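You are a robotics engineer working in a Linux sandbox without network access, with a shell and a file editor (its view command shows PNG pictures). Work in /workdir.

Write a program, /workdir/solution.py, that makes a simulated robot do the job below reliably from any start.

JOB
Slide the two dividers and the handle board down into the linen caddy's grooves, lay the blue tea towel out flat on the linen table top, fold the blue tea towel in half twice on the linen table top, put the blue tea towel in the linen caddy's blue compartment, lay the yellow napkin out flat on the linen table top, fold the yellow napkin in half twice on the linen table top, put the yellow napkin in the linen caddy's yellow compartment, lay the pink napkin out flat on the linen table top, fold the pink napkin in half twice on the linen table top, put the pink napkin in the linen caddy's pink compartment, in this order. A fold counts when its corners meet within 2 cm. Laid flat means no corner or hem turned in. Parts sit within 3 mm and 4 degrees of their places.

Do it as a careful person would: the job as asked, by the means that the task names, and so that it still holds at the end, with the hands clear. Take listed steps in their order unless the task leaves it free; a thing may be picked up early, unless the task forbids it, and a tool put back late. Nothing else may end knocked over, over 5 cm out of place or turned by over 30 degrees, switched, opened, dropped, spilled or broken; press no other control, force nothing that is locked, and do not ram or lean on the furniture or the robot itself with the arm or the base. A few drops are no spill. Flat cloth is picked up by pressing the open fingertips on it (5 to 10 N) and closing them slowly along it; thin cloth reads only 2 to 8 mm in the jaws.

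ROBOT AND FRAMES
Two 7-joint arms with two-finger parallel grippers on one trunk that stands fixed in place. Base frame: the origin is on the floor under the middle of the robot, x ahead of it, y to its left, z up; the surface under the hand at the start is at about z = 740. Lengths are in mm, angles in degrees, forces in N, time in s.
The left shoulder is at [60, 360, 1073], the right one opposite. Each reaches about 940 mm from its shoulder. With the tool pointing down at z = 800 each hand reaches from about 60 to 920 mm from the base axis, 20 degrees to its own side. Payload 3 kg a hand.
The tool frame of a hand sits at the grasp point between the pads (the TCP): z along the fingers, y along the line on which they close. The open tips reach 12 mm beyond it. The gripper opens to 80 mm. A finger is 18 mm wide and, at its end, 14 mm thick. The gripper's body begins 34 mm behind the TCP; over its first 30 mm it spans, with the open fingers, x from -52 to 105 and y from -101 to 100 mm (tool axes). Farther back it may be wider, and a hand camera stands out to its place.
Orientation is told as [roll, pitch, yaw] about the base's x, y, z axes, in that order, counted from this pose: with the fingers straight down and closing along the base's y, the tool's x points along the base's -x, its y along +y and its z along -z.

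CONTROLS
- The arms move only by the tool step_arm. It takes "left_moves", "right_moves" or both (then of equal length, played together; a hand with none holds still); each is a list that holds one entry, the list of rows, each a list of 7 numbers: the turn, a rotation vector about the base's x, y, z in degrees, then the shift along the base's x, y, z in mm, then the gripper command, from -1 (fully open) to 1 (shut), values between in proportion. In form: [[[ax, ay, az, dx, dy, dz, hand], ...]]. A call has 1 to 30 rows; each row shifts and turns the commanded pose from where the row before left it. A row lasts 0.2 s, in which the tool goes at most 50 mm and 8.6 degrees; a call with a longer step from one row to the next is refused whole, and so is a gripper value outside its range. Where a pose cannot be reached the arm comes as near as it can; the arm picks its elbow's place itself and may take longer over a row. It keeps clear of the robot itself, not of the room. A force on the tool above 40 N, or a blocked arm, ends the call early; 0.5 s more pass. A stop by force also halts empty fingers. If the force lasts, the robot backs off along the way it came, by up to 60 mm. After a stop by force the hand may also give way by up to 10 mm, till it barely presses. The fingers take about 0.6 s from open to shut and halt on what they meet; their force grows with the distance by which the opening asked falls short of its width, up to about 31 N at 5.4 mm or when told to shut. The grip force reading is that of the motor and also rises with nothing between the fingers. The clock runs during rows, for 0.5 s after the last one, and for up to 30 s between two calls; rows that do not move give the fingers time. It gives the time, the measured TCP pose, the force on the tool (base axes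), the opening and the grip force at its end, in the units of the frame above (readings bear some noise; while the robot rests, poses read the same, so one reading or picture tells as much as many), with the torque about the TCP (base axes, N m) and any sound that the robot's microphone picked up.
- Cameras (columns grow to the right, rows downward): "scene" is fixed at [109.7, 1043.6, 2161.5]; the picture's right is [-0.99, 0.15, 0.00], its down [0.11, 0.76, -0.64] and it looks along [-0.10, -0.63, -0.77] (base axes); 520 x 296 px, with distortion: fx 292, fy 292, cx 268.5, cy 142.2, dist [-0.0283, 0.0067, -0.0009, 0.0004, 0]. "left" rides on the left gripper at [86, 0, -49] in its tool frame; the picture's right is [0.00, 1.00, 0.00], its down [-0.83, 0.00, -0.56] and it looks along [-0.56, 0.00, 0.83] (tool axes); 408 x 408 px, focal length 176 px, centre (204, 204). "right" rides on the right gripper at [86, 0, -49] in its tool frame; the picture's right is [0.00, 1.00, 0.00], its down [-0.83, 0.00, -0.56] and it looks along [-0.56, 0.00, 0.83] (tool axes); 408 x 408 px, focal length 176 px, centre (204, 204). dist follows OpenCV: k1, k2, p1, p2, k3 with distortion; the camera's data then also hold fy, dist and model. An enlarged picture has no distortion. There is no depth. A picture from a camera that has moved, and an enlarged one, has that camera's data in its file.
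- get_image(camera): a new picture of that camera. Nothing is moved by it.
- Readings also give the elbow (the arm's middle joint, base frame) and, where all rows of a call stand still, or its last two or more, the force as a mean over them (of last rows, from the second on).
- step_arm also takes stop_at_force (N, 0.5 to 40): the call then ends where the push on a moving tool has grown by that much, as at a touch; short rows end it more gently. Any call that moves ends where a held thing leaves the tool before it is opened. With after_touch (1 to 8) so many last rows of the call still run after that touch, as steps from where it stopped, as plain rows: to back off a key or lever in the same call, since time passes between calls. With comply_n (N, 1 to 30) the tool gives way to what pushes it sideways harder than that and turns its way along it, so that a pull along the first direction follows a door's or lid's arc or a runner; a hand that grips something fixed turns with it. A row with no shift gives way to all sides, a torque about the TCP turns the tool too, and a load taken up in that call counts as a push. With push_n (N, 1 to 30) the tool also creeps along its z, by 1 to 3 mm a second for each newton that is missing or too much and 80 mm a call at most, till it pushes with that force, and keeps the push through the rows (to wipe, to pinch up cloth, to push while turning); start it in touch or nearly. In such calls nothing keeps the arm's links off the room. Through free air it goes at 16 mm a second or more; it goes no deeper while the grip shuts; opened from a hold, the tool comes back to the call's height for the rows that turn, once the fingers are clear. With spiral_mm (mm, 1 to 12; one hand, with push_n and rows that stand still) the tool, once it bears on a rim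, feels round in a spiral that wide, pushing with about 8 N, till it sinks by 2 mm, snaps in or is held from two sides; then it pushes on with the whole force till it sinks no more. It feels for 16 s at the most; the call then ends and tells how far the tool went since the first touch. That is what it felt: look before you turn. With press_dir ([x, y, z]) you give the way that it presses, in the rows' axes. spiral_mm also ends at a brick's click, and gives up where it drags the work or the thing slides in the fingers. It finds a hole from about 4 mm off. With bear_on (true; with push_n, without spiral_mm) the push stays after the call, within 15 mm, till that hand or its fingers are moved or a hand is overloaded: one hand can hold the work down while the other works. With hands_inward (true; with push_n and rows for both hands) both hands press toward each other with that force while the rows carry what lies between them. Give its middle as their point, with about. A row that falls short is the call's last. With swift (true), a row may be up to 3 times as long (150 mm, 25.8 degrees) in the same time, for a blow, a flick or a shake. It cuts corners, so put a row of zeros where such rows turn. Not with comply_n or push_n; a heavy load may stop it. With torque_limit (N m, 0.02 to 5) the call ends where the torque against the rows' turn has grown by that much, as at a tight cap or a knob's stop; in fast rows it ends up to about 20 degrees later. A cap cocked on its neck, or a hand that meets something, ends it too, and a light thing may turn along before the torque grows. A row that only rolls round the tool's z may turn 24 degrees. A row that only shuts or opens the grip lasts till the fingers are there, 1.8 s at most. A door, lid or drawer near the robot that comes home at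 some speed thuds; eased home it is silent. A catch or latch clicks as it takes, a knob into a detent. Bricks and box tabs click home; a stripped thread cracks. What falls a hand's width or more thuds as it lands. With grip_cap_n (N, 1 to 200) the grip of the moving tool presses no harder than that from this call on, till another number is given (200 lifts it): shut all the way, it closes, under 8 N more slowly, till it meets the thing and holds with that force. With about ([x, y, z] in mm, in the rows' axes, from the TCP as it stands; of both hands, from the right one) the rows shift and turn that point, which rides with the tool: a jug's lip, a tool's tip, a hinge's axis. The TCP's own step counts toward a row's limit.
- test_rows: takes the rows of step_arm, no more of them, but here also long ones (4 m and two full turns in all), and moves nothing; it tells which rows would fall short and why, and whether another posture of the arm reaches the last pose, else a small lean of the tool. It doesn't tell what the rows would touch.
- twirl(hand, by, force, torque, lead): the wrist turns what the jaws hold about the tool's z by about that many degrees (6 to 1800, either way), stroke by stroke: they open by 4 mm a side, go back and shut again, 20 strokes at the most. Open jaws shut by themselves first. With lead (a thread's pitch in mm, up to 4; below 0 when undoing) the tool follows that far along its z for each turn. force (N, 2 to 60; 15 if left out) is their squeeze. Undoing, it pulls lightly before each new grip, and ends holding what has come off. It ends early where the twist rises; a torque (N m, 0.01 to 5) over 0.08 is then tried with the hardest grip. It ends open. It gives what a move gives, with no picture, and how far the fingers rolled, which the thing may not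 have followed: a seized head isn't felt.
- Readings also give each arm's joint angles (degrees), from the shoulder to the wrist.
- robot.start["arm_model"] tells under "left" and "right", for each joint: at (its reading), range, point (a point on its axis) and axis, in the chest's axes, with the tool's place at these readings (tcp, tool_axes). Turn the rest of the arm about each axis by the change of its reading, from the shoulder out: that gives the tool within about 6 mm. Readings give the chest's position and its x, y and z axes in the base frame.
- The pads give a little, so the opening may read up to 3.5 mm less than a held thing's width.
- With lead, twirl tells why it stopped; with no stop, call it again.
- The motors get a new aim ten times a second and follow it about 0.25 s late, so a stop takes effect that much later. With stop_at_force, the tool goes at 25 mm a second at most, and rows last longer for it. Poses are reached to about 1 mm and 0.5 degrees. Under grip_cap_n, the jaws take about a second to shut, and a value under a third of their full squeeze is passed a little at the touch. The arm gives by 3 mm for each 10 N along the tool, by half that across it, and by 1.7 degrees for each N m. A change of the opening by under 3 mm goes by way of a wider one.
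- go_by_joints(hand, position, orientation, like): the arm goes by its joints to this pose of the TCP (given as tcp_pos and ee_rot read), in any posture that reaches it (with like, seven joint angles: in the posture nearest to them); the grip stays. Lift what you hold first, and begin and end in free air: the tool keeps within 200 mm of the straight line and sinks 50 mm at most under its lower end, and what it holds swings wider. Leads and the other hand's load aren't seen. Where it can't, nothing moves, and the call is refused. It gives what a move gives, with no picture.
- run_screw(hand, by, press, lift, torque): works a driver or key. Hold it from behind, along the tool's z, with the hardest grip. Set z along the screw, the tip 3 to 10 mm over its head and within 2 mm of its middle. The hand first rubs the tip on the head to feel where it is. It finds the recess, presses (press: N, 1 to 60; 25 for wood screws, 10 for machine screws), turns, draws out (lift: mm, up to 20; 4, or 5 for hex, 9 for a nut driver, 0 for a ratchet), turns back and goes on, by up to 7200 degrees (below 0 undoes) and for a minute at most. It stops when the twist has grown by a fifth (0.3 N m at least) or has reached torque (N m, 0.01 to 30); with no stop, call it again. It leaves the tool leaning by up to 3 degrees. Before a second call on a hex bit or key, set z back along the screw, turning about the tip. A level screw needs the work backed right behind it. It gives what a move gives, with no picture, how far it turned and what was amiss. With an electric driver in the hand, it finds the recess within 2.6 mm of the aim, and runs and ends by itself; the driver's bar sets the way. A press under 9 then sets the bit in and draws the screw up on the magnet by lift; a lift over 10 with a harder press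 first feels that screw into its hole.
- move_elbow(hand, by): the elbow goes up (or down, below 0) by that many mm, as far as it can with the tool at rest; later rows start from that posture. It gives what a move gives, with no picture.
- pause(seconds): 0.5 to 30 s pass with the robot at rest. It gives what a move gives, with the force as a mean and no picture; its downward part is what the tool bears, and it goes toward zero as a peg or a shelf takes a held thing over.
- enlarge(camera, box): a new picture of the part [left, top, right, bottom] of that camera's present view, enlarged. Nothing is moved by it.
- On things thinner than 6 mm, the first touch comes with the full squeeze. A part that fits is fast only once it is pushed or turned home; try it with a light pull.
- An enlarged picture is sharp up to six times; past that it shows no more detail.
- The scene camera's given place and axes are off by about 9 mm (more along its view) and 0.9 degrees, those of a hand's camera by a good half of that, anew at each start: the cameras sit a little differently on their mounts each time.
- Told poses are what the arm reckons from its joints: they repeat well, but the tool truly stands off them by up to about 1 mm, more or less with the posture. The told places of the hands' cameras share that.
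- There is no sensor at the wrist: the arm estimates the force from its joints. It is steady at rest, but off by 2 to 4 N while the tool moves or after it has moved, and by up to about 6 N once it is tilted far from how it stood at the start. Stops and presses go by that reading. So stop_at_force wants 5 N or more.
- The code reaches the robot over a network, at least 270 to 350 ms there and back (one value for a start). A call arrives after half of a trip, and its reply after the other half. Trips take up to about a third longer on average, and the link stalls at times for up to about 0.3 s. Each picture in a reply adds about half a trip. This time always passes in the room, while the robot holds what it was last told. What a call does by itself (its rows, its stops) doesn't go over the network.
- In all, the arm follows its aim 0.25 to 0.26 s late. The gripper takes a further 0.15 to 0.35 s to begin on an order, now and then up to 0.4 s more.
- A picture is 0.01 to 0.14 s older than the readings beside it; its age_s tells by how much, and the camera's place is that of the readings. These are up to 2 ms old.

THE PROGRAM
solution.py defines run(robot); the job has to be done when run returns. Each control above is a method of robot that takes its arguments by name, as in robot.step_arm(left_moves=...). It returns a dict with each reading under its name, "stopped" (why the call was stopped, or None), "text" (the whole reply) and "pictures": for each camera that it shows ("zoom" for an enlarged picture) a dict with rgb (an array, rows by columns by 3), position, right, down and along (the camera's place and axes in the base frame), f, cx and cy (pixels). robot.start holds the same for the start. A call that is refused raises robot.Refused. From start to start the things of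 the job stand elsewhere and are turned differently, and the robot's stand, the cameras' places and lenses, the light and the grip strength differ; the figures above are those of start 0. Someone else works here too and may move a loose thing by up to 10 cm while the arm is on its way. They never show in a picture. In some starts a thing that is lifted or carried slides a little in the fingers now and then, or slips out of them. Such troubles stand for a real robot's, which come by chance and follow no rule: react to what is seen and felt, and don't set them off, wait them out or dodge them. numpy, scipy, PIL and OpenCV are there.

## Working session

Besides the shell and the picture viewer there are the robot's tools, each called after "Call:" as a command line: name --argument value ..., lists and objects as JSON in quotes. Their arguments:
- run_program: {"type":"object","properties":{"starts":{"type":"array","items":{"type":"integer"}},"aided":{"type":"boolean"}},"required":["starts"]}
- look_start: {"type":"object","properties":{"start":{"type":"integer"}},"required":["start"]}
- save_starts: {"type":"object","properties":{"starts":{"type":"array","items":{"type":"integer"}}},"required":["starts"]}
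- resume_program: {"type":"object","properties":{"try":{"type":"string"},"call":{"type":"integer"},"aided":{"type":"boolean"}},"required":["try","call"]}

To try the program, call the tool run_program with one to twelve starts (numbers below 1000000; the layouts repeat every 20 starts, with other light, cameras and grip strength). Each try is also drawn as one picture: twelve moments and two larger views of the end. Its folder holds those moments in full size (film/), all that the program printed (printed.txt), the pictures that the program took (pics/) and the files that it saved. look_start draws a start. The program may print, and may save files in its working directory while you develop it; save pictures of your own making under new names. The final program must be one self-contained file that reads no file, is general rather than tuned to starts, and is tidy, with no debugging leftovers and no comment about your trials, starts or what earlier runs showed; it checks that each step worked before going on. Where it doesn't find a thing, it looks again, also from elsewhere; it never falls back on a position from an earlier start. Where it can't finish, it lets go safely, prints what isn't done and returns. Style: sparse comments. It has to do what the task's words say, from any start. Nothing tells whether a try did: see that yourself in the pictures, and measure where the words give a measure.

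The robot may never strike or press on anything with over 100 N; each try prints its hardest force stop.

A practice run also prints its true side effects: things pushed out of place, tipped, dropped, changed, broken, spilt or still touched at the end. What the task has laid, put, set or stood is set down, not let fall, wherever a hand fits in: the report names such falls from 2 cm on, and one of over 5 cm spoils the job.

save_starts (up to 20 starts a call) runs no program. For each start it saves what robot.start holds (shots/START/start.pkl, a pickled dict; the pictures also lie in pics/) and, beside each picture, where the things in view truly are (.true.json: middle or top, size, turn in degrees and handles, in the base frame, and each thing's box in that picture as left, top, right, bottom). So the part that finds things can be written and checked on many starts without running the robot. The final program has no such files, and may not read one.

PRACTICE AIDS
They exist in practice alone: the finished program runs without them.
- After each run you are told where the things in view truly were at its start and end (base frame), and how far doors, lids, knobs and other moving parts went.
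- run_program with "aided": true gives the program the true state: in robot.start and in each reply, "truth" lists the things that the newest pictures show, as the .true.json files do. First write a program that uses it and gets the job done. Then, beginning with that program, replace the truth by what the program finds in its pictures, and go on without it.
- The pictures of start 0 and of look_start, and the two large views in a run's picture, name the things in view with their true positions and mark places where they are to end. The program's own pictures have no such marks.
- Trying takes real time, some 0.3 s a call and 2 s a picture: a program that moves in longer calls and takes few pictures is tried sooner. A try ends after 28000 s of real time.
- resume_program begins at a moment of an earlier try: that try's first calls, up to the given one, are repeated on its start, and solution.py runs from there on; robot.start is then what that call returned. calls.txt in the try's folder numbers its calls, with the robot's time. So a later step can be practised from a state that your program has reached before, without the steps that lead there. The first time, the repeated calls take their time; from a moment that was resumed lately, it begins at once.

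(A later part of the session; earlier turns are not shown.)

```bash
cd /workdir; sed -n 380,740p src/d_cloth.py
```

```text
        hang, far, near = cloth.short - 15, table.back - 20, max(NEAREST, table.front - 14)
        lift = self.hoist(grips, far, hang + 15)
        if not arms.can(chain(*lift), 50, 8.5):
            lift = self.hoist(grips, table.front + 120, 300) + lift[-1:]
        gap = self.tighten(lift, cloth.long)
        track = [(far - 15, y, hang, 0), (far - 80, y, hang - 32, 0), (near + 48, y, 55, 10), (near, y, 38, 15)]
        if not gap or not self.lay(self.sweep(gap, track), 24):
            return
        arms.grip(HANDS, 50, rest=3)
        arms.rise()
        hem = near + cloth.short - 64
        if self.touch_down(pair(vec(hem - 45, y), 90, cloth.long - 80, DOWN, -3, 0, 20), 6):
            for _ in range(3):
                if not arms.shift(HANDS, (table.front + 246 - arms.at('right')[0], 0, 0), step=15, push_n=6):
                    break
                arms.press(HANDS, 6)
        arms.rise()
        self.place = vec(table.front + 170, y)

    def run_of(self, hand):
        """Where this hand begins and ends when it draws the cloth out along the lane."""
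        return np.clip(self.lane + SIDE[hand] * self.diagonal * vec(0.5, -0.47), self.table.right + 45, self.left - 45)

    def draw_out(self, hand):
        """Lifts what this hand has pinched and draws it out along the lane."""
        (first, last), side, turn = self.run_of(hand), SIDE[hand], SQUARE_ON[hand]
        x, top = self.table.front + 146, TABLE + self.diagonal
        if self.lay({hand: [Way(raised(self.arms.at(hand), TABLE + 0.6 * self.diagonal)), Way((x, first, top), turn),
                            Way((x, first - side * 110, top - 70)), Way((x, last, TABLE + 40), turn)]}, 40):
            self.let_go([hand])
            self.place, self.tail = vec(x, self.lane), vec(0, side)

    def trail(self, shape):
        """Draws the cloth out by one corner."""
        arms = self.arms
        corners = sorted(shape.corners, key=lambda c: -self.rating(shape, c) * self.random.uniform(0.7, 1))
        inner = [(shape.middle + (point - shape.middle) * 0.6, heading(point - shape.middle)) for point in shape.points[::40]]
        for target, closing in [(c.at, heading(c.inward)) for c in corners] + inner:
            cost, spot, swing = self.bite(target, closing, (0, 30, -30, 60, -60))
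            for hand in sorted(HANDS, key=lambda h: -SIDE[h] * spot[1]) if cost < 80 else ():
                side, other = SIDE[hand], OTHER[hand]
                grip = {hand: Way(raised(spot, DOWN), closing_along(hand, closing + swing), PINCH + 4)}
                arms.move({other: arms.make_room(other, side * min(side * self.run_of(hand)[1], side * spot[1]))})
                if self.reachable(grip):
                    if self.pinch(grip):
                        self.draw_out(hand)
                    return
        for hand in HANDS:
            arms.unwind(hand)

    def turn_out(self, shape, corner):
        """Opens a turned-in corner: one fingertip pins the cloth while the other strokes outwards over the crease."""
        arms = self.arms
        crease = shape.points[np.linalg.norm(shape.points - corner, axis=1).argmin()]
        depth = norm(crease - corner)
        outward = unit(unit(corner - shape.middle) + (corner - crease) / 12)
        pin, stroke = crease - outward * (depth + 22), min(78, 1.6 * depth + 30)
        for hand in sorted(HANDS, key=lambda h: -SIDE[h] * corner[1]):
            grip = {hand: Way(raised(pin, DOWN - 1), closing_along(hand, heading(outward)), 4)}
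            arms.travel(backed(grip, 110))
            if self.reachable(grip, {hand: Way(grip[hand].at + raised(outward, 0) * stroke / 2)}):
                if self.touch_down(grip, 5):
                    at = arms.at(hand)
                    arms.follow({hand: [Way(at + raised(outward, 0) * (w - 4) / 2, None, w) for w in np.arange(10, stroke, 6)]}, rest=2)
                return arms.rise()

    def is_flat(self, shape):
        frame, cloth = oblong(shape), self.cloth
        sides = np.linalg.norm(frame.corners - np.roll(frame.corners, -1, 0), axis=1)
        return (np.abs(sides - (cloth.short, cloth.long) * 2).max() < 9 and shape.area > 0.95 * cloth.long * cloth.short
                and min(shape.depth(corner) for corner in frame.corners) > -7
                and abs(frame.facing) < 20 and norm(frame.middle - (self.table.front + 170, self.lane)) < 70)

    def ears(self, shape):
        """How deeply each corner of a nearly spread cloth is turned in, for those that are."""
        if shape.area < 0.8 * self.cloth.long * self.cloth.short:
            return {}
        return {k: -shape.depth(corner) for k, corner in enumerate(oblong(shape).corners) if -55 < shape.depth(corner) <= -7}

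    def shortest_hem(self, shape):
        """The grasp that stretches a hem with a tuck in it: the one that falls shortest of the hem across from it."""
        corners = oblong(shape).corners
        sides = np.linalg.norm(corners - np.roll(corners, -1, 0), axis=1)
        k = np.argmin(sides - np.roll(sides, 2))
        return Grasp(20, (corners[k], corners[k - 3]), sides[k] > self.cloth.long - 60, 0)

    def best_grasp(self, shape, stale, ear):
        """The most promising grasp in reach and its grips; an ear that lies underneath calls for the edge across from it."""
        def promise(grasp):
            opposite = ear is not None and grasp.whole and (np.mean(grasp.ends, 0) - shape.middle)[0] * (ear - shape.middle)[0] < -6000
            return grasp.score * (5 if opposite else 1) * self.random.lognormal(0, 0.02 + 0.08 * stale)

        for hand in HANDS:
            self.arms.poise(hand, 30)
        grasps = self.grasps(shape)
        if stale % 3 == 2 and shape.area > 0.96 * self.cloth.long * self.cloth.short:
            grasps.append(self.shortest_hem(shape))
        for grasp in sorted(grasps, key=promise, reverse=True)[:16]:
            grips = self.stance(grasp)
            if grips:
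                return grasp, grips
        return None, None

    def lay_flat(self):
        """Spreads the cloth again and again till it lies flat; gives its rectangle."""
        best, stale, stroked = 0.0, 0, {}
        while self.arms.now['time_s'] < TIME_LIMIT:
            shape = self.look()
            if self.is_flat(shape):
                return oblong(shape)
            ears, cover = self.ears(shape), shape.area / (self.cloth.long * self.cloth.short)
            yielding = [k for k, depth in ears.items() if depth < 0.7 * stroked.get(k, np.inf)]
            if yielding:
                stroked[yielding[0]] = ears[yielding[0]]
                self.turn_out(shape, oblong(shape).corners[yielding[0]])
                continue
            ear = oblong(shape).corners[max(ears, key=ears.get)] if ears and cover > 0.93 else None
            stale = 0 if cover > 1.08 * best else stale + 1
            best, grips = max(best, cover), None
            if stale < (9 if cover > 0.8 else 5) and abs(shape.middle[1] - self.lane) < 170:
                grasp, grips = self.best_grasp(shape, stale, ear)
            if not grips:
                self.trail(shape)
                best, stale, stroked = 0.0, 0, {}
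            elif self.pinch(grips):
                flip = ear is not None and ear[0] > shape.middle[0] + 60 > np.mean(grasp.ends, 0)[0] + 120
                smooth = grasp.whole and cover > 0.64 and not flip
                holder = min(HANDS, key=lambda hand: norm(grips[hand].at[:2] - grasp.ends[0]))
                self.tail, stroked = vec(1, 0) if smooth else vec(-1, 0.4 * SIDE[holder] * grasp.side), {}
                (self.smooth if smooth else self.spread)(grips)
        raise Failed(f'the {self.cloth.name} would not lie flat')

    def doubling(self, flat, line, end, out):
        """Grips on the cloth's middle line, way points that lift it by them, and those that lay it down doubled."""
        hang, gap = (self.cloth.long - PINCH) / 2 + 12, flat.depth - 60
        start = -skim_length(hang)

        def stop(run, height, back):
            return pair(end + (0, run - start / 2 - 12), line, gap, TABLE + height, out, back if line else -back)

        lift = [pair(flat.middle, line + flat.facing, gap, TABLE + hang + 35, out), stop(start, hang + 25, 20)]
        lay = [stop(start + 25, hang + 4, 20), stop(start + 130, hang - 20, 20), stop(0, 29, 17)]
        return pair(flat.middle, line + flat.facing, gap, DOWN, out, 0, PINCH), lift, lay

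    def line_up(self, flat):
        """Brings the arms into postures in which they can make the first fold; gives its way points, or None."""
        arms = self.arms
        for line, flare in ((0, 70), (180, 70), (0, 130), (180, 130), (0, 10)):
            arms.rise()
            arms.follow(chain(pair(flat.middle, 90, 400, TABLE + 280, 5, 0, PINCH),
                              pair(flat.middle, 50 + line * 4 / 9, 330, TABLE + 240, 10)))
            for hand in HANDS:
                arms.poise(hand, flare)
            for margin in (21, 46):
                for out in (8, 14, 2):
                    end = vec(self.table.front + margin + self.cloth.short / 2, self.lane)
                    grips, lift, lay = self.doubling(flat, line, end, out)
                    if self.reachable(grips, *lift, *lay):
                        return grips, lift, lay
        return None

    def measure(self, middle, size, corners):
        """The rectangle that the folded cloth covers, or None if layers stick out at the corners that should meet."""
        self.place = middle
        shape = self.look(size / 2 + 45)
        found = oblong(shape)
        excess = np.max([spans(shape, found, corner) for corner in corners], 0) - size
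        neat = (excess < (4, 4.5) + size * (0.028, 0.02)).all() and max(size - (found.depth, found.width)) < 7
        return found if neat and min(shape.depth(found.corners[corner]) for corner in corners) > -14 else None

    def fold_once(self, flat):
        """Lifts the flat cloth by its middle line and lays it down doubled, fold to the left; gives its rectangle, or None."""
        arms = self.arms
        ways = self.line_up(flat)
        if ways is None or not self.pinch(ways[0]):
            return None
        _, lift, lay = ways
        arms.follow(chain(*lift), step=25, rest=2)
        if not self.holds() or any(arms.off(hand, lift[-1][hand]) > 15 for hand in HANDS):
            return self.put_down()
        if not self.lay(chain(*lay), 15):
            return None
        fold = (arms.at('left') + arms.at('right'))[:2] / 2
        self.let_go(HANDS, (0, 25))
        self.stand_off()
        self.tail = vec(0, -1)
        return self.measure(fold + (0, 15 - flat.width / 4), vec(flat.depth, flat.width / 2), (0, 1))

    def clasping(self, spots, lean):
        """Way points in which the rear fingers come up from under an overhanging hem and raise it."""
        tilt = np.radians(lean)
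        opening = min(78, 35 / np.sin(tilt))
        deep = opening * np.sin(tilt) - 7
        track = ((-OVERHANG - 8, 40), (-OVERHANG - 8, -deep), (-max(6, OVERHANG - 0.7 * deep * np.tan(tilt)), -deep), (-10, -3), (-3, 3))
        return [fingertips(spots, self.table.front + x, z, lean, opening) for x, z in track]

    def edge_lean(self, spots):
        """Brings the hands over the table's front edge; gives the greatest lean at which they can clasp there."""
        arms = self.arms
        arms.travel(fingertips(spots, self.table.front + 106, 130, 10, 40))
        for flare in (30, 120):
            for hand in spots:
                arms.poise(hand, flare)
            for lean in (38, 31, 25, 20, 16, 12):
                if arms.can(chain(*self.clasping(spots, lean)), 50, 8.5):
                    return lean
        raise Failed("the table's front edge is out of reach")

    def slide(self, hem, inward, length, y):
        """Presses on the folded cloth and slides it till this hem overhangs the table's front edge."""
        arms, inset = self.arms, np.clip(length / 2, 62, 85)
        goal = vec(self.table.front - OVERHANG - 3 + inset, y)
        for hand in ('right', 'left'):
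            grip = {hand: Way(raised(hem + along(inward) * inset, DOWN), SQUARE_ON[hand] + (0, 0, inward), 40)}
            arms.travel(backed(grip, 110))
            if self.reachable(grip, {hand: Way(raised(goal, DOWN), SQUARE_ON[hand])}) and self.touch_down(grip, 6):
                arms.move({hand: Way(raised(goal, arms.at(hand)[2]), SQUARE_ON[hand])}, step=12, least=int(abs(inward) / 5) + 1)
                arms.rise()
                self.place = vec(self.table.front + length / 2, y)
                return True
        return False

    def clasp(self, hem, inward, length, width):
        """Takes all the layers of a hem between the fingers; gives the hands' places along the edge, or None."""
        arms, y = self.arms, np.clip(20, self.table.right + 140, self.left - 140)
        if not self.slide(hem, inward, length, y):
            return None
        spots = {'left': y + width / 2 - 30, 'right': y - width / 2 + 30} if width > 160 else {'right': y}
        lean = self.edge_lean(spots)
        ways = self.clasping(spots, lean)
        arms.move(ways[0])
        arms.follow(chain(*ways[1:]), step=8, least=2)
        for _ in range(3):
            opening = max(arms.width(hand) for hand in spots)
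            closing = [fingertips(spots, self.table.front - 3, 3, lean, w) for w in np.linspace(opening, 9, int(opening / 7))[1:]]
            if not closing or not arms.follow(chain(*closing), least=2):
                break
        arms.grip(spots, SHUT, rest=2)
        if self.holds(spots):
            return spots
        arms.grip(spots, 40, rest=1)
        self.stand_off()
        return None

    def arc(self, spots, track):
        """Way points for clasping hands, from (distance from the front edge, height, lean) points."""
        return chain(*[fingertips(spots, self.table.front + x, z, lean) for x, z, lean in track])

    def far_hem(self, strip):
        """How far from the front edge the half that stays on the table ends, or None if that is not seen."""
        corner = vec(self.table.front + strip.depth - OVERHANG, self.place[1] - strip.width / 2)
        plan = self.eyes.plan('right', corner + (-55, 8), corner + (45, 100), TABLE + 3)
        mask = cloth_mask(plan, self.cloth.colour, self.eyes.wood['right']) > 0
        ends = np.where(mask, plan.xy[..., 0], 0).max(0)[mask[5] & plan.seen[-5] & ~mask[-5]]
        return np.median(ends) - self.table.front if len(ends) > 30 else None

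    def fold_again(self, strip):
        """Turns the near end of the doubled cloth over onto its far end; gives the packet, or None."""
        reach = strip.depth / 2 - OVERHANG
        spots = self.clasp(strip.corners[[0, 3]].mean(0), strip.facing, strip.depth, strip.width)
        if not spots or not self.lay(self.arc(spots, ((6, 16, 18), (0.45 * reach, 0.5 * reach, 8), (reach - 16, reach - 20, 0))), 12):
            return None
        far = self.far_hem(strip) or strip.depth - OVERHANG - 8
        # What is missing between the edge and the far hem is in the jaws, and falls forwards when they open.
        end = far - (strip.depth - far) + 2
        if not self.lay(self.arc(spots, ((end / 2 + 22, end / 2 - 14, -8), (end - 40, 40, -16), (end, 18, -20))), 12):
            return None
        self.let_go(spots, (15, 0))
        self.tail = vec(1, 0)
        packet = self.measure(vec(self.table.front + far - strip.depth / 4, self.place[1]), vec(strip.depth / 2, strip.width), (1,))
        return None if packet is None or self.dog_eared(packet) else packet

    def dog_eared(self, packet):
        """True if a slanting edge crosses the top layer at the corner where the hems meet."""
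        corner = packet.corners[1]
        self.eyes.go('right', raised(corner + (8, -48), TABLE + 174), SQUARE_ON['right'] + (0, 12, 0))
        view = self.eyes.close_up('right', raised(corner + (-12, 12) + 45 * SQUARE, TABLE + 4))
        grid = np.stack(np.meshgrid(np.arange(-45, -6, 0.5), np.arange(13, 45, 0.5), indexing='ij'), -1)
        light = cv2.GaussianBlur(view.rgb.max(-1).astype(np.float32), (0, 0), 2.5)
        light = np.log(sample(light, view.pixel(raised(placed(vec(*corner, packet.facing), grid), TABLE + 6))) + 8)
        return (np.abs(light[:, 5:] - light[:, :-5]) > 0.2).sum() > 80

    def stowing(self, length, yaw, tilt):
        """Way points that draw the hanging packet over the caddy's wall and lay it in its compartment."""
        caddy, hang = self.table.caddy, length - OVERHANG + TIP
        x, final = COMPARTMENTS[self.cloth.colour][0] - max(tilt, 0) / 4, np.interp(length, (126, 196), (10 - max(tilt - 14, 0) / 2, 15))
        track = ((160, hang + 70, 0, 0), (140, hang + 35, 0, 0), (70, 0.8 * hang + 25, 10, 0.5), (10, 0.55 * hang + 20, 15, 1),
                 (31 - length / 2, 41, final, 1))
        return [Way(raised(placed(caddy, (x, -y)), TABLE + z),
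                    leaning(leaning(vec(0, 0, caddy[2] + yaw), along(caddy[2] - 90), lean), along(caddy[2]), tilt * (part if tilt < 0 else 1)))
                for y, z, lean, part in track]

    def in_caddy(self, middle, half):
        """Looks at this part of the caddy; gives the points, in its frame, that have the cloth's colour."""
        caddy, (patch, contrast) = self.table.caddy, COMPARTMENTS[self.cloth.colour]
        middle, wood = placed(caddy, (middle, 0)), self.eyes.wood['right']
        self.eyes.go('right', (min(middle[0], 740), middle[1] - 20, TABLE + max(340, 1.6 * half)), SQUARE_ON['right'] + (0, 12, 0))
        plan = self.eyes.plan('right', middle - (half, 190), middle + (half, 190), FLOOR + 4)
        mask = cloth_mask(plan, self.cloth.colour, wood) & ((chroma(plan.rgb) - wood - GREEN) @ contrast > 0.5 * contrast @ contrast)
        points = plan.xy[cv2.morphologyEx(mask, cv2.MORPH_CLOSE, np.ones((13, 13))) > 0] - caddy[:2]
        return points @ np.array([along(caddy[2]), along(caddy[2] + 90)]).T - (patch, 0)

    def stowed(self, packet):
        """True if the cloth lies inside its compartment and is still as long and wide as the packet was."""
        points = self.in_caddy(COMPARTMENTS[self.cloth.colour][0], 140)
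        outside = (np.abs(points) > (86, 126)).any(1).sum()
        widths = np.histogram(points[:, 1], np.arange(-130, 131, 2))[0] / 2
        widths = widths[widths > 2 * PATCH[0] + 9]
        return outside < 150 and abs(2 * len(widths) - packet.width) < 18 and abs(np.median(widths) - packet.depth) < 14

    def fetch(self):
        """Takes the cloth back to the lane if any of it lies in or on the caddy; true if it did."""
        arms, caddy, patch = self.arms, self.table.caddy, COMPARTMENTS[self.cloth.colour][0]
        for _ in range(5):
            points = self.in_caddy(0, 300)
            points = points[(np.abs(points + (patch, 0)) < CADDY + (0, 55)).all(1) & (points[:, 1] < CADDY[1])]
            loose = points[(np.abs(points) > PATCH + 5).any(1)]
            if len(loose) < 600:
                break
            spots = points[::37]
            spots = spots[np.argsort(np.linalg.norm(spots - loose.mean(0), axis=1) + self.random.uniform(0, 25, len(spots)))]
            grips = ({'right': Way(raised(placed(caddy, spot + (patch, 0)), DOWN + 8), vec(0, tilt, caddy[2] + yaw), 60)}
                     for spot in spots[::5][:30] for yaw, tilt in ((0, 0), (0, -10), (180, 0)))
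            grip = next(filter(self.reachable, grips), None)
            if grip and self.pinch(grip):
                arms.move({'left': arms.make_room('left', self.run_of('right')[1])})
                self.draw_out('right')
                return True
        return False

    def stow(self, packet):
        """Carries the packet into its compartment by the side where its hems meet; true if it lies there."""
        arms, table, hang = self.arms, self.table, packet.width - OVERHANG
        table.refind_caddy()
        routes = (self.stowing(packet.width, *turn) for turn in STOWING_TURNS)
        route = next((r for r in routes if not touches(self.fixtures(), r[-1], 26) and arms.can({'right': r})), None)
        if route is None:
            raise Failed(f'the {self.cloth.colour} compartment is out of reach')
        spots = self.clasp(packet.corners[:2].mean(0), packet.facing + 90, packet.width, packet.depth)
        if not spots:
            return False
        track = ((6, 16, 18), (0.35 * hang, 0.5 * hang, 5), (0.7 * hang, hang, 0), (0.7 * hang, hang + 70, 0))
        if not self.lay(self.arc(spots, track), 20):
            return False
        if self.lay({'right': [route[0]] * 3}, 25) and self.lay({'right': route[1:]}, 15):
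            self.let_go(spots, along(table.caddy[2] + 90) * 15)
        if self.stowed(packet):
            return True
        self.fetch()
        return False

    def put_away(self):
        """Takes the cloth through all its steps; where one of them spoils it, they begin again."""
        self.choose_lane()
        for _ in range(7):
            strip = self.fold_once(self.lay_flat())
            packet = strip and self.fold_again(strip)
            if packet and self.stow(packet):
                return self.table.filled.append(self.cloth.colour)
        raise Failed(f'the {self.cloth.name} would not fold neatly')
```

```bash
cd /workdir; ls runs | tail -15; cat runs/068_start224/log.txt | cut -c1-220 | tail -32; echo; cat exp/k5.py; sed -n 1,60p exp/k0.py
```

```text
066_start5
066_start9
067_start10
068_start220
068_start224
068_start226
068_start227
068_start229
068_start230
068_start232
068_start233
068_start234
068_start235
068_start238
068_start239
[ 889  345]  grasp 0.49 130  edge OK
[ 969  366]  pinch True [('l', 1.9, -78, 755), ('r', 1.9, 101, 756)] [(7, 755.0), (7, 755.5)]
[ 969  366]  spread
[1012  372]  taut 142 [1.9, 1.9]
[1065  387] look 31 pink area 0.76 open 0.73
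[1075  393]  grasp 0.93 158  edge OK
[1144  414]  pinch True [('l', 2.1, -130, 754), ('r', 2.2, 49, 754)] [(8, 753.4), (6, 753.9)]
[1144  414]  spread
[1172  419]  taut 145 [2.1, 2.2]
[1229  433] look 32 pink area 0.83 open 0.81
[1229  433]  turn_out
[1271  450] look 33 pink area 0.90 open 0.88
[1275  453]  grasp 2.63 250 whole edge OK
[1344  474]  pinch True [('l', 2.2, -90, 754), ('r', 2.2, 89, 754)] [(8, 753.6), (5, 753.8)]
[1344  474]  smooth
[1370  480]  taut 220 [2.2, 2.2]
[1446  504] look 34 pink area 1.03 open 1.0
[1446  504] FLAT mid [500.  -0.] f 0 d 257 w 254 [257. 253. 257. 255.] [-5. -1. -6. -4.] true [250, 251, 257, 251, 359, 354] [[-127, 124, 1], [123, 122, 10], [128, -129, 1], [-129, -127, 1]]
[1456  511]  line_up [(array([573.,  96., 769.]), array([  17.,   -8., -182.])), (array([376.,  96., 769.]), array([-17.,  -8.,   2.]))]
[1516  530]  pinch True [('l', 2.1, -179, 754), ('r', 1.9, 0, 755)] [(8, 754.1), (8, 754.4)]
[1583  548] look 35 pink area 0.53 open 0.52
[1583  548] FOLD True mid [474.  46.] f 1 d 257 w 130 excess [-1.  3.] [-1.  4.] [-4. -1. -2. -2.] true [251, 6, 254, 5, 255, 250] [[-128, -56, 1], [123, -60, 1], [127, -64, 1], [-127, -61, 1]]
[1625  566]  station 38 [20.]
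[1693  583]  clasp True [79.8, 2.4]
[1721  586]  far 231 depth 257 true [[95, -58, 102], [229, -56, 1], [232, -60, 2], [96, -63, 101]]
[1762  596] look 37 pink area 0.27 open 0.26
[1762  596] FOLD True mid [497.  23.] f -1 d 130 w 131 excess [2. 3.] [-4. -2. -5. -1.] true [6, 5, 4, 6, 6, 8] [[58, -62, 5], [60, -58, 1], [63, -62, 1], [64, -64, 4]]
[1774  603]  route 0 0
[1831  623]  station 38 [20.]
[1878  635]  clasp True [79.8, 3.4]
[2036  659] STOW True out 0 -1 0 [48, 51, 6, 6, 10, 53] [[-59, 63, 21], [-17, 41, 13], [-63, 62, 12], [-64, 64, 18]]
[2036  659] END

def dump_boards(a, e, T, F, truth):
    ts = sorted([t for t in truth if 'board' in t['name'] or 'div' in t['name']], key=lambda t: t['centre'][0])
    T.holder = vec(*ts[1]['centre'][:2], wrap(ts[1]['yaw'] + 90, 0, 180))
    a.move({'left': a.make_room('left', 150)})
    for t, b in zip(ts, BOARDS):
        place = vec(*t['centre'][:2], t['yaw']); h = 'right'
        for lean in (0, 6, 12, 18):
            hold = F.hold_at(h, place, IN_HOLDER, b.height - 7, lean, 20); up = Way(hold.at - tool_axes(hold.turn)[:, 2] * 30 + (0, 0, 70), hold.turn, 28)
            if a.can({h: [up, hold]}): break
        a.follow({h: [up, Way(hold.at - tool_axes(hold.turn)[:, 2] * 30), hold, Way(), Way(opening=SHUT)]}, step=30)
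        a.follow({h: [Way(hold.at + (0, 0, 40)), Way(hold.at + (-40, 0, 140)), Way((400, T.right - 450, 900), SQUARE_ON[h]), Way(opening=40)]})
def dump_cloth(a, T, truth, cloth):
    c = vec(*things(cloth.name, truth)[0]['centre']); h = 'left' if cloth is CLOTHS[1] else 'right'
    a.travel({h: Way((*c[:2], 860), vec(0, 0, 0), 80)}); a.move({h: Way((*c[:2], 758))}); a.grip([h], SHUT); a.shift([h], (0, 0, 300))
    a.move({h: Way((max(300, T.front - 200), -SIDE[h] * -700 if h == 'left' else T.right - 480, 1050), SQUARE_ON[h])}); a.grip([h], 80)
def run(robot):
    robot = Spy(robot); D.cap = CAP; k = layout(robot); which = WHICH(k); log('layout', k); truth = robot.start['truth']
    a = Arms(robot); e = Eyes(robot, a)
    try:
        T = Table(a, e); F = Fitter(a, e, T); [F.fit(b) for b in BOARDS]
        for c in CLOTHS[:which]: dump_cloth(a, T, truth, c)
        Linen(CLOTHS[which], a, e, T, F.obstacles).put_away()
    except Failed as f: log('FAILED', f)
    except Exception:
        import traceback; log(traceback.format_exc()[-700:])
    log('END')

CAP = 800; WHICH = lambda k: 1 if k in (9, 19, 14, 18, 6) else 2
def tb(board): return things('white divider' if board.height == 40 else 'caddy handle board')
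hook(Fitter, 'find', None, tag('find')); hook(Fitter, 'rescue', lambda s, r, *a: log('rescued', r), lambda s, b, p, k: log('rescue', b.name, p.round()))
hook(Fitter, 'slide_in', lambda s, r, *a: None if r else log('NOT IN', [s.arms.width(h) for h in HANDS])); hook(Fitter, 'drag_clear', None, lambda s, p: log('drag'))
hook(Fitter, 'fit', lambda s, r, b: log('seated', b.name))
def C(s):
    t = things(s.cloth.name); return np.array(t[0]['own_corners']) if t else None
def op(s):
    t = things(s.cloth.name); return t[0]['lies_open'] if t else -1
def gaps(s):
    c = C(s); return c is not None and np.round([norm(c[i] - c[j]) for i, j in ((0, 1), (1, 2), (2, 3), (3, 0), (0, 2), (1, 3))]).astype(int).tolist()
def ob(o): return o and f'mid {o.middle.round()} f {o.facing:.0f} d {o.depth:.0f} w {o.width:.0f}'
def on_look(s, sh, *a):
    if D.t > D.cap: raise Failed('too long')
    D.last = (s.plan, sh, f'{s.cloth.colour[0]} {op(s)}', D.n); draw(s.plan, sh, s.cloth.name, [], D.last[2])
    pickle.dump(dict(mount=s.eyes.mount, wood=s.eyes.wood, caddy=s.table.caddy, front=s.table.front, holder=s.table.holder), open('cal.pkl', 'wb'))
    log('look', D.n, s.cloth.colour, f'area {sh.area / s.cloth.long / s.cloth.short:.2f} open {op(s)}')
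def pre_pinch(s, grips):
    draw(D.last[0], D.last[1], s.cloth.name, [g.at for g in grips.values()], D.last[2])
def rel(s, facing, origin):
    c = C(s)
    return c is not None and np.round(np.c_[(c[:, :2] - origin) @ along(facing), (c[:, :2] - origin) @ along(facing + 90), c[:, 2] - 740]).astype(int).tolist()
hook(Linen, 'look', on_look, tag('look'))
hook(Linen, 'pinch', None, pre_pinch)
hook(Linen, 'gather', lambda s, r, g: log(' pinch', s.holds(g), [(h[0], s.arms.width(h), int(w.turn[2]), round(float(s.arms.at(h)[2]))) for h, w in g.items()], D.pressed), lambda s, g: setattr(D, 'pressed', [(round(float(s.arms.force(h)[2])), round(float(s.arms.at(h)[2]), 1)) for h in g]))
hook(Linen, 'stance', lambda s, r, g: log(' grasp', round(float(g.score), 2), int(norm(np.subtract(*g.ends))), 'whole' * bool(g.whole), 'edge' * g.side, 'OK' if r else 'no'))
hook(Linen, 'touch_down', lambda s, r, g, *a: None if r else log(' NO TOUCH', [(s.arms.at(h), w.at, s.arms.force(h)[2]) for h, w in g.items()]))
hook(Linen, 'tighten', lambda s, r, *a: log(' taut', r and round(r), [s.arms.width(h) for h in HANDS]))
hook(Linen, 'dog_eared', lambda s, r, *a: log(' EAR') if r else None, tag('corner')); hook(Linen, 'shortest_hem', None, lambda s, *a: log(' tuck'))
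hook(Linen, 'stowing', None, lambda s, l, y, t: log(' route', y, t))
for n in ('turn_out', 'spread', 'smooth', 'trail', 'put_down'): hook(Linen, n, None, lambda s, *a, n=n: log(' ' + n))
hook(Linen, 'choose_lane', lambda s, r: log('LANE', s.cloth.colour, round(s.lane), 'right', round(s.table.right), 'front', round(s.table.front)), tag('lane'))
def on_flat(s, r, sh):
    if sh.area < .9 * s.cloth.long * s.cloth.short: return
    o = oblong(sh); log('FLAT' if r else 'not flat', ob(o), np.linalg.norm(o.corners - np.roll(o.corners, -1, 0), axis=1).round(), np.round([sh.depth(c) for c in o.corners]), 'true', gaps(s), rel(s, o.facing, o.middle))
hook(Linen, 'is_flat', on_flat)
def on_measure(s, r, middle, size, corners):
    sh = D.last[1]; o = oblong(sh); log('FOLD', bool(r), ob(o), 'excess', *[(spans(sh, o, c) - size).round() for c in corners], np.round([sh.depth(c) for c in o.corners]), 'true', gaps(s), rel(s, o.facing, o.middle))
    if len(corners) == 1 and D.close:
        c = raised(o.corners[1] + (-12, 12), TABLE + 4); D.tag = 'corner'; s.eyes.go('right', c + (20, -60, 170), SQUARE_ON['right'] + (0, 12, 0))
        v = s.eyes.close_up('right', [c + (x, y, 0) for x in (-45, 45) for y in (-45, 45)]); cv2.imwrite('s%03d_corner.png' % D.n, np.ascontiguousarray(v.rgb[..., ::-1]))
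D.close = False
hook(Linen, 'measure', on_measure); hook(Linen, 'shove', None, lambda s, p, by: log('shove', p.round(), round(by)))
def shot(s, h, name):
    p = s.arms.at(h); D.tag = name; v = s.eyes.close_up(h, [p + (x, y, z) for x in (-75, 60) for y in (-70, 70) for z in (20, -25)])
    cv2.imwrite('s%03d_%s.png' % (D.n, name), np.ascontiguousarray(v.rgb[..., ::-1])); log(' ', name, s.arms.width(h), gaps(s), rel(s, 0, p[:2]))
hook(Linen, 'edge_lean', lambda s, r, w: log(' station', r, np.round(list(w.values()))))
hook(Linen, 'far_hem', lambda s, r, w: log(' far', r and round(r), 'depth', round(w.depth), 'true', rel(s, 0, vec(s.table.front, s.place[1]))), tag('far'))
hook(Linen, 'fetch', None, lambda s: log(' fetch'))
hook(Linen, 'clasp', lambda s, r, *a: log(' clasp', bool(r), [s.arms.width(h) for h in HANDS]))
hook(Linen, 'line_up', lambda s, r, f: log(' line_up', r and [(w.at.round(), w.turn.round()) for w in r[2][-1].values()]))
hook(Linen, '__init__', lambda s, *a: setattr(D, 'linen', s))
hook(Arms, 'poise', None, lambda s, h, f=0: log(' poise', f) if h == 'left' and f not in (30, 70) else None)
def on_stowed(s, r, packet):
    c = placed(s.table.caddy, (COMPARTMENTS[s.cloth.colour][0], 0)); p = D.points; w = np.histogram(p[:, 1], np.arange(-130, 131, 2))[0] / 2; w = w[w > 109]
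    log('STOW', r, 'out', (np.abs(p) > (86, 126)).any(1).sum(), 2 * len(w) - round(packet.width), len(w) and round(np.median(w) - packet.depth), gaps(s), rel(s, 0, c))
hook(Linen, 'stowed', on_stowed, tag('stowed')); hook(Linen, 'in_caddy', lambda s, r, *a: setattr(D, 'points', r))
```

```bash
cd /workdir; cat runs/068_start239/log.txt | cut -c1-200 | tail -60; ls runs/068_start239 | head -50; grep -n -i "force" runs/068_start239/calls.txt | head
```

```text
[1149  420] look 29 yellow area 0.38 open 0.38
[1149  420]  grasp 0.04 157   no
[1149  420]  grasp 0.04 157   no
[1152  420]  grasp 0.04 139   OK
[1236  441]  pinch True [('l', 3.1, -136, 756), ('r', 2.0, 43, 756)] [(6, 755.2), (7, 755.1)]
[1236  441]  spread
[1278  447]  taut 112 [3.1, 2.0]
[1342  461] look 30 yellow area 0.32 open 0.33
[1348  464]  grasp 0.21 206   OK
[1392  479] STOP stopped in row 6 (right hand): the held thing left the tool; the commanded pose is now the ['left_moves', 'right_moves', 'push_n'] 
[1426  486]  pinch True [('l', 2.5, -126, 754), ('r', 1.7, 53, 755)] [(7, 754.4), (10, 754.9)]
[1426  486]  spread
[1465  493]  taut 203 [2.5, 1.7]
[1497  499] STOP stopped in row 20 (right hand): the held thing left the tool; the commanded pose is now th ['left_moves', 'right_moves'] 
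[1517  507] look 31 yellow area 0.56 open 0.55
[1519  507]  grasp 0.76 148  edge OK
[1566  523]  pinch True [('l', 2.2, -77, 754), ('r', 2.0, 102, 754)] [(6, 753.8), (8, 754.2)]
[1566  523]  spread
[1598  529]  taut 131 [2.2, 2.0]
[1656  542] look 32 yellow area 0.72 open 0.7
[1668  550]  grasp 1.11 167 whole edge OK
[1724  570]  pinch True [('l', 2.2, -3, 756), ('r', 2.0, 176, 756)] [(5, 755.7), (8, 755.7)]
[1724  570]  smooth
[1764  577]  taut 145 [2.2, 2.0]
[1820  594] STOP stopped in row 3 (left hand): the force on the tool passed its limit at 40 N (the readings ['left_moves', 'right_moves', 'push_n'] [([472.7, 85.7, 752.9], [1.3, 1.4, -0.8]), ([473.7, 
[1831  596] STOP stopped in row 2 (left hand): the force on the tool passed its limit at 40 N (the readings ['left_moves', 'right_moves', 'push_n'] [([478.3, 85.2, 753.3], [0.4, 0.0, 0.3]), ([480.2, -
[1844  599] STOP stopped in row 2 (left hand): the force on the tool passed its limit at 40 N (the readings ['left_moves', 'right_moves', 'push_n'] [([483.3, 84.7, 752.7], [-1.2, 1.1, 0.0]), ([485.1, 
[1864  607] look 33 yellow area 0.67 open 0.71
[1874  614]  grasp 0.39 160  edge OK
[1916  628]  pinch True [('l', 2.0, 0, 756), ('r', 2.2, 179, 756)] [(6, 755.7), (9, 755.7)]
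[1916  628]  spread
[1948  635]  taut 137 [2.0, 2.2]
[1996  648] look 34 yellow area 0.90 open 0.87
[1996  648]  turn_out
[2041  669] look 35 yellow area 0.94 open 0.9
[2041  669] not flat mid [533.  37.] f -2 d 233 w 255 [206. 257. 260. 256.] [-3. -1. -5. -1.] true [256, 256, 245, 202, 361, 314] [[-108, -135, 1], [-122, 121, 1], [134, 132, 2], [92, -109, 1]]
[2042  669]  grasp 3.08 255 whole edge OK
[2077  684]  pinch True [('l', 2.2, -89, 754), ('r', 2.2, 90, 755)] [(6, 753.9), (7, 753.8)]
[2077  684]  smooth
[2100  690]  taut 219 [2.2, 2.2]
[2170  713] look 36 yellow area 1.03 open 1.0
[2170  713] not flat mid [498.   2.] f -1 d 257 w 252 [256. 250. 258. 255.] [ -4. -14.   0.  -3.] true [252, 257, 237, 240, 361, 335] [[-126, -127, 1], [-126, 125, 1], [131, 127, 4], [114, -109, 1]]
[2170  713]  turn_out
[2205  730] look 37 yellow area 1.03 open 1.0
[2205  730] not flat mid [519. -17.] f 1 d 254 w 254 [256. 253. 253. 256.] [ -4. -11.   0.  -3.] true [254, 257, 239, 240, 361, 339] [[-124, -128, 1], [-125, 126, 1], [132, 126, 3], [115, -113, 1]]
[2209  733]  grasp 1.24 255 whole edge OK
[2257  752]  pinch True [('l', 2.2, -88, 754), ('r', 2.2, 91, 755)] [(6, 753.9), (8, 753.8)]
[2257  752]  spread
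[2277  756]  taut 219 [2.2, 2.2]
[2320  770] look 38 yellow area 0.91 open 0.89
[2320  770] not flat mid [532.  -4.] f 3 d 224 w 257 [224. 259. 225. 255.] [-11.  -2.  -1.  -2.] true [253, 192, 244, 182, 319, 303] [[83, -127, 2], [81, 126, 4], [-111, 127, 1], [-99, -117, 10]]
[2320  770]  turn_out
[2359  788] look 39 yellow area 0.91 open 0.9
[2359  788] not flat mid [506. -32.] f 1 d 225 w 257 [225. 257. 225. 256.] [-12.  -2.  -2.  -2.] true [254, 192, 246, 182, 319, 305] [[83, -127, 2], [81, 127, 4], [-111, 127, 1], [-99, -119, 10]]
[2361  788]  grasp 1.18 186 whole edge OK
[2401  804]  pinch True [('l', 2.0, -178, 755), ('r', 2.2, 1, 755)] [(7, 754.8), (9, 755.0)]
[2401  804]  smooth
[2433  810]  taut 159 [2.0, 2.2]
[2505  833] FAILED too long
[2505  833] END
cal.pkl
calls.txt
film
film.png
log.txt
p001_pic.pkl
p002_pic.pkl
p003_pic.pkl
p004_pic.pkl
p005_pic.pkl
p006_find.pkl
p007_find.pkl
p008_find.pkl
p009_find.pkl
p010_find.pkl
p011_find.pkl
p012_find.pkl
p013_find.pkl
p014_find.pkl
p015_find.pkl
p016_find.pkl
p017_find.pkl
p018_find.pkl
p019_find.pkl
p020_find.pkl
p021_find.pkl
p022_find.pkl
p023_find.pkl
p024_lane.pkl
p025_look.pkl
p026_look.pkl
p027_look.pkl
p028_look.pkl
p029_look.pkl
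p030_look.pkl
p031_look.pkl
p032_look.pkl
p033_look.pkl
p034_look.pkl
p035_look.pkl
p036_look.pkl
p037_look.pkl
p038_look.pkl
p039_look.pkl
p040_look.pkl
pics
printed.txt
solution.py
v025.png
v026.png
```

```bash
cd /workdir; grep STOP runs/068_start239/log.txt | cut -c1-420; ls runs/068_start239 | tail -32; tail -c 600 runs/068_start239/printed.txt; cat tools/seq.py; cat tools/b.sh; sed -n 1,60p exp/k0.py | head -5; ls exp | head -100
```

```text
[ 745  305] STOP stopped in row 6 (left hand): the held thing left the tool; the commanded pose is now the  ['left_moves', 'right_moves', 'push_n'] 
[1392  479] STOP stopped in row 6 (right hand): the held thing left the tool; the commanded pose is now the ['left_moves', 'right_moves', 'push_n'] 
[1497  499] STOP stopped in row 20 (right hand): the held thing left the tool; the commanded pose is now th ['left_moves', 'right_moves'] 
[1820  594] STOP stopped in row 3 (left hand): the force on the tool passed its limit at 40 N (the readings ['left_moves', 'right_moves', 'push_n'] [([472.7, 85.7, 752.9], [1.3, 1.4, -0.8]), ([473.7, -86.0, 754.2], [0.5, -0.9, -0.5])]
[1831  596] STOP stopped in row 2 (left hand): the force on the tool passed its limit at 40 N (the readings ['left_moves', 'right_moves', 'push_n'] [([478.3, 85.2, 753.3], [0.4, 0.0, 0.3]), ([480.2, -84.7, 754.0], [-0.1, 0.1, 1.3])]
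[1844  599] STOP stopped in row 2 (left hand): the force on the tool passed its limit at 40 N (the readings ['left_moves', 'right_moves', 'push_n'] [([483.3, 84.7, 752.7], [-1.2, 1.1, 0.0]), ([485.1, -84.6, 754.1], [1.4, 1.4, 2.9])]
p027_look.pkl
p028_look.pkl
p029_look.pkl
p030_look.pkl
p031_look.pkl
p032_look.pkl
p033_look.pkl
p034_look.pkl
p035_look.pkl
p036_look.pkl
p037_look.pkl
p038_look.pkl
p039_look.pkl
p040_look.pkl
pics
printed.txt
solution.py
v025.png
v026.png
v027.png
v028.png
v029.png
v030.png
v031.png
v032.png
v033.png
v034.png
v035.png
v036.png
v037.png
v038.png
v039.png
import sys, glob, re
# seq.py RUN: the sequence of moves and covers of each try
for d in sorted(glob.glob(f'runs/{sys.argv[1]}_*')):
    out = []
    for l in open(d + '/log.txt'):
        m = re.match(r'\[ *\d+ +(\d+)\] (.*)', l)
        if not m: continue
        t, s = m.groups(); w = s.split()
        if w[0] == 'layout': out.append('L' + w[1])
        elif w[0] == 'LANE': out.append(f'\n  {w[1]}@{t}')
        elif w[0] == 'look': out.append('%d' % (100 * float(w[4])))
        elif w[0] == 'grasp' and w[-1] == 'OK': out.append('W' if 'whole' in w else 'e' if 'edge' in w else 'c')
        elif w[0] in ('trail', 'spread', 'smooth', 'turn_out', 'put_down', 'shove'): out.append({'trail': 'TR', 'spread': 'sp', 'smooth': 'sm', 'turn_out': 'to', 'put_down': 'PD', 'shove': 'shove'}[w[0]])
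        elif w[0] == 'pinch' and w[1] == 'False': out.append('miss')
        elif w[0] == 'clasp' and w[1] == 'False': out.append('noclasp')
        elif w[0] == 'NO': out.append('notouch')
        elif w[0] == 'STOP': out.append('!')
        elif w[0] in ('FLAT', 'FAILED', 'END'): out.append(f'{w[0]}@{t}')
        elif w[0] in ('FOLD', 'STOW'): out.append(f'{w[0]}{"+" if w[1] == "True" else "-"}@{t}')
    print(d[-3:], ' '.join(out))
#!/bin/sh
cd /workdir; cat src/*.py exp/dbg.py "$@" > solution.py; python3 -m py_compile solution.py
def C(s):
    t = things(s.cloth.name); return np.array(t[0]['own_corners']) if t else None
def op(s):
    t = things(s.cloth.name); return t[0]['lies_open'] if t else -1
def gaps(s):
base.py
cal.py
dbg.py
e1.py
e10.py
e11.py
e2.py
e3.py
e4.py
e5.py
e6.py
e7.py
e8.py
e9.py
f1.py
f2.py
g1.py
g2.py
h0.py
h1.py
h2.py
h3.py
h4.py
h5.py
h6.py
h7.py
h8.py
h9.py
k0.py
k1.py
k2.py
k3.py
k4.py
k5.py
m0.py
m1.py
m2.py
m3.py
m4.py
m5.py
m6.py
m7.py
m8.py
m9.py
n1.py
n2.py
n3.py
n4.py
n5.py
old_d.py
old_d_cloth_ctx7.py
old_d_cloth_ctx8.py
old_d_cloth_ctx9.py
p1.py
r1.py
t1.py
```

```bash
cd /workdir; python3 tools/seq.py 068 | cut -c1-420; echo; python3 tools/seq.py 065 | cut -c1-900
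```

```text
220 L0 
  pink@285 30 TR miss 32 TR 37 c sp 65 e sp 77 W sm 101 to 102 W sp 90 to 90 W sm 90 to 90 W ! sm 96 to 103 to 103 FLAT@738 52 FOLD+@784 FAILED@830 END@830
224 L4 
  pink@297 33 TR 39 e sp 76 e sp 83 to 90 W sm 103 FLAT@504 53 FOLD+@548 27 FOLD+@596 STOW+@659 END@659
226 L6 
  yellow@240 32 TR 34 c miss 37 c sp 39 c sp 86 W sm 101 to 102 W sp 91 W sm 103 FLAT@536 52 FOLD-@584 52 W notouch 52 W sp 61 W miss 59 W miss 59 W sp 45 c sp 68 W sm FAILED@828 END@828
227 L7 
  pink@281 27 TR 20 TR ! 46 e miss 45 e sp 75 W sm 101 to 103 W sm 80 to 82 W sm 103 to 104 END@634
229 L9 
  yellow@267 32 TR 37 c sp 48 c miss 48 c sp 84 to 87 W sm 102 to 102 FLAT@510 53 FOLD+@554 27 FOLD+@602 STOW+@661 END@661
230 L10 ! 
  pink@350 37 TR ! 27 TR miss 28 TR miss 28 TR 26 c sp 27 c sp 56 W sp 88 W sm 103 FLAT@649 53 FOLD+@693 27 FOLD+@739 STOW+@799 END@799
232 L12 
  pink@283 37 TR 44 W ! sp 82 to 87 to 84 W sm 102 to 101 FLAT@477 53 FOLD+@521 27 FOLD+@568 STOW+@631 END@631
233 L13 
  pink@290 43 TR 35 e sp 31 c sp 47 c miss 48 e sp 85 to 87 to 100 FLAT@511 52 FOLD+@552 27 FOLD-@604 27 c sp 40 c sp 38 e sp 37 W miss 41 TR FAILED@805 END@805
234 L14 
  yellow@285 32 TR miss 34 TR 34 c sp 76 W sm 102 to 103 FLAT@457 53 FOLD+@500 27 FOLD-@549 27 c sp 80 to 81 to 85 W sm 101 to 101 W sp 89 W sm 102 FLAT@790 FAILED@838 END@838
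235 L15 FAILED@457 END@457
238 L18 
  yellow@275 33 TR 42 c sp 56 c sp 69 e sp 69 W sm 91 to 92 to 91 W notouch 91 W sm 104 FLAT@611 53 FOLD+@655 27 FOLD+@703 STOW+@762 END@762
239 L19 
  yellow@254 28 TR 40 c ! sp 65 e sp PD 21 TR 38 c sp 32 c ! sp ! 56 e sp 72 W sm ! ! ! 67 e sp 90 to 94 W sm 103 to 103 W sp 91 to 91 W sm FAILED@833 END@833

200 L0 
  blue@304 41 c sp 62 e sp ! PD 25 c ! miss 24 c miss 25 c miss 25 c miss 25 TR 37 c miss 39 e ! sp 48 c sp 81 to 81 W sm 99 FLAT@713 52 FOLD+@760 26 FOLD+@807 STOW+@869 
  yellow@873 33 TR 28 c miss 33 c ! sp 30 c sp 47 c sp 59 W sp 87 to 87 to 87 W sm 100 to 100 W sm 101 to 101 W sm 101 to 101 W sm 101 to 100 W sm 101 W sm 101 to 101 to 100 W sm 101 W sm 101 W sm 101 to 100 W sm 101 TR END@1788
201 L1 
  blue@246 40 c sp 78 W sm 98 W sm 100 FLAT@392 51 FOLD+@437 26 FOLD+@491 STOW+@558 
  yellow@561 35 TR 33 c sp 36 c miss 37 c sp 63 W sp 89 W sm 104 FLAT@796 53 FOLD+@840 27 FOLD+@892 END@901
202 L2 
  blue@270 41 c sp 56 e sp 68 W sm 100 FLAT@409 51 FOLD+@457 26 FOLD+@503 STOW+@565 
  yellow@569 33 TR 36 c sp 57 W sp 89 to 89 W sm 88 to 89 W sm 103 FLAT@825 53 FOLD+@864 27 FOLD+@909 END@919
203 L3 
  blue@470 41 c sp 51 e sp 62 e sp 51 e sp PD 20 c ! sp 31 c miss 30 c sp PD 20 TR ! 30 e sp 32 c sp 49 e sp 50 c miss 51 c sp 56 e sp 90 W sm 91 W sm 91 W sm 91 W sm 100 FLAT@1210 51 FOLD+@1258 26 FOLD+@1306 STOW+@1366 
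  yellow@1369 35 TR 41 W miss 41 W ! sp 48 W sp 62 W sp 70 W sm ! PD 22 c sp 76 W sm 100 to 100 W sp 89 to END@1759
204 L4 ! END@335
205 L5 
  blue@227 41 c ! miss 44 c sp 73 W miss 74 W sm 93 to 93 W sm 101 to 100 FLAT@431 52 FOLD-@477 52 e sp 51 e miss 50 e ! sp 45 c sp 84 W sm 101 FLAT@700 52 FOLD+@752 26 FOLD+@808 STOW+@869 
  yellow@872 28 TR 39 e sp 49 c sp 90 to 90 W sm 103 to 103 W sm 104 to 104 FLAT@1147 54 FOLD+@1191 26 FOLD+@1238 END@1246
207 L7 
  blue@324 41 c sp 65 e miss 62 e sp 92 W sm 91 W sm 92 W sm 101 FLAT@612 51 FOLD-@661 51 e ! sp 48 e sp PD 22 e ! ! sp 24 c ! sp 32 TR 36 e sp 45 c miss 45 c miss 46 c sp 60 e sp 85 e sp 90 to 88 to 88 W sm 99 FLAT@1223 51 FOLD+@1276 26 FOLD+@1326 STOW+@1390 
  yellow@1393 33 TR 40 c sp 49 c sp 60 W sp 75 W sm 103 FLAT@1620 52 FOLD+@1660 27 FOLD+@1709 END@1718
209 L9 
  blue@241 40 e sp 71 e sp 90 W notouch 90 W sm 99 FLAT@392 ! 51 FOLD+@448 27 FOLD-@516 26 e miss 27 e sp 43 c miss 42 e sp 42 e sp 44 c sp 44 e sp 56 W sp 78 e sp 75 e sp 76 W sm 95 to 95 W sm 99 FLAT@1058 51 FOLD+@1115 27 FOLD+@1166 STOW+@1230 
  yellow@1233 32 TR 28 c sp 56 W sp 90 to 90 W sm 101 FLAT@1418 52 FOLD+@1465 27 FOLD+@1513 END@1521
210 L10 
  blue@278 40 c ! sp 51 e sp ! PD 23 c ! sp 64 e sp 82 to 81 to 81 W sm ! 43 e ! sp ! 62 c ! sp 56 e sp 69 e ! sp 62 TR 41 c ! sp 55 e sp PD 22 e sp ! PD 19 c sp 28 TR 28 c sp 82 to 82 to 81 to 90 to 89 to 90 to 93 W sm 98 to 97 to 97 e sp ! 89 W sm 92 W sm ! 56 e sp 73 TR 40 e sp 46 e sp PD 28 e ! sp PD 21 c ! sp 47 e sp ! 67 e sp 91 W sm END@1782
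213 L13 ! END@879
215 L15 
  blue@252 41 c miss 42 c sp 60 e sp 92 to 92 W sm 91 W sm 92 W sm 100 FLAT@540 52 FOLD+@590 26 FOLD+@642 STOW+@711 
  yellow@714 32 TR 49 W sp 52 c sp 89 to 89 W sm 102 FLAT@903 53 FOLD+@952 26 FOLD+@999 END@1009
217 L17 
  blue@248 41 c ! sp 86 to 94 to 94 to 93 W sp 87 W sm 100 FLAT@432 51 FOLD+@477 26 FOLD+@524 STOW+@592 
  yellow@596 32 TR 34 c miss 42 c sp 34 e sp 44 e sp 86 to 88 W sm 103 FLAT@867 53 FOLD+@912 27 FOLD+@965 END@974
```

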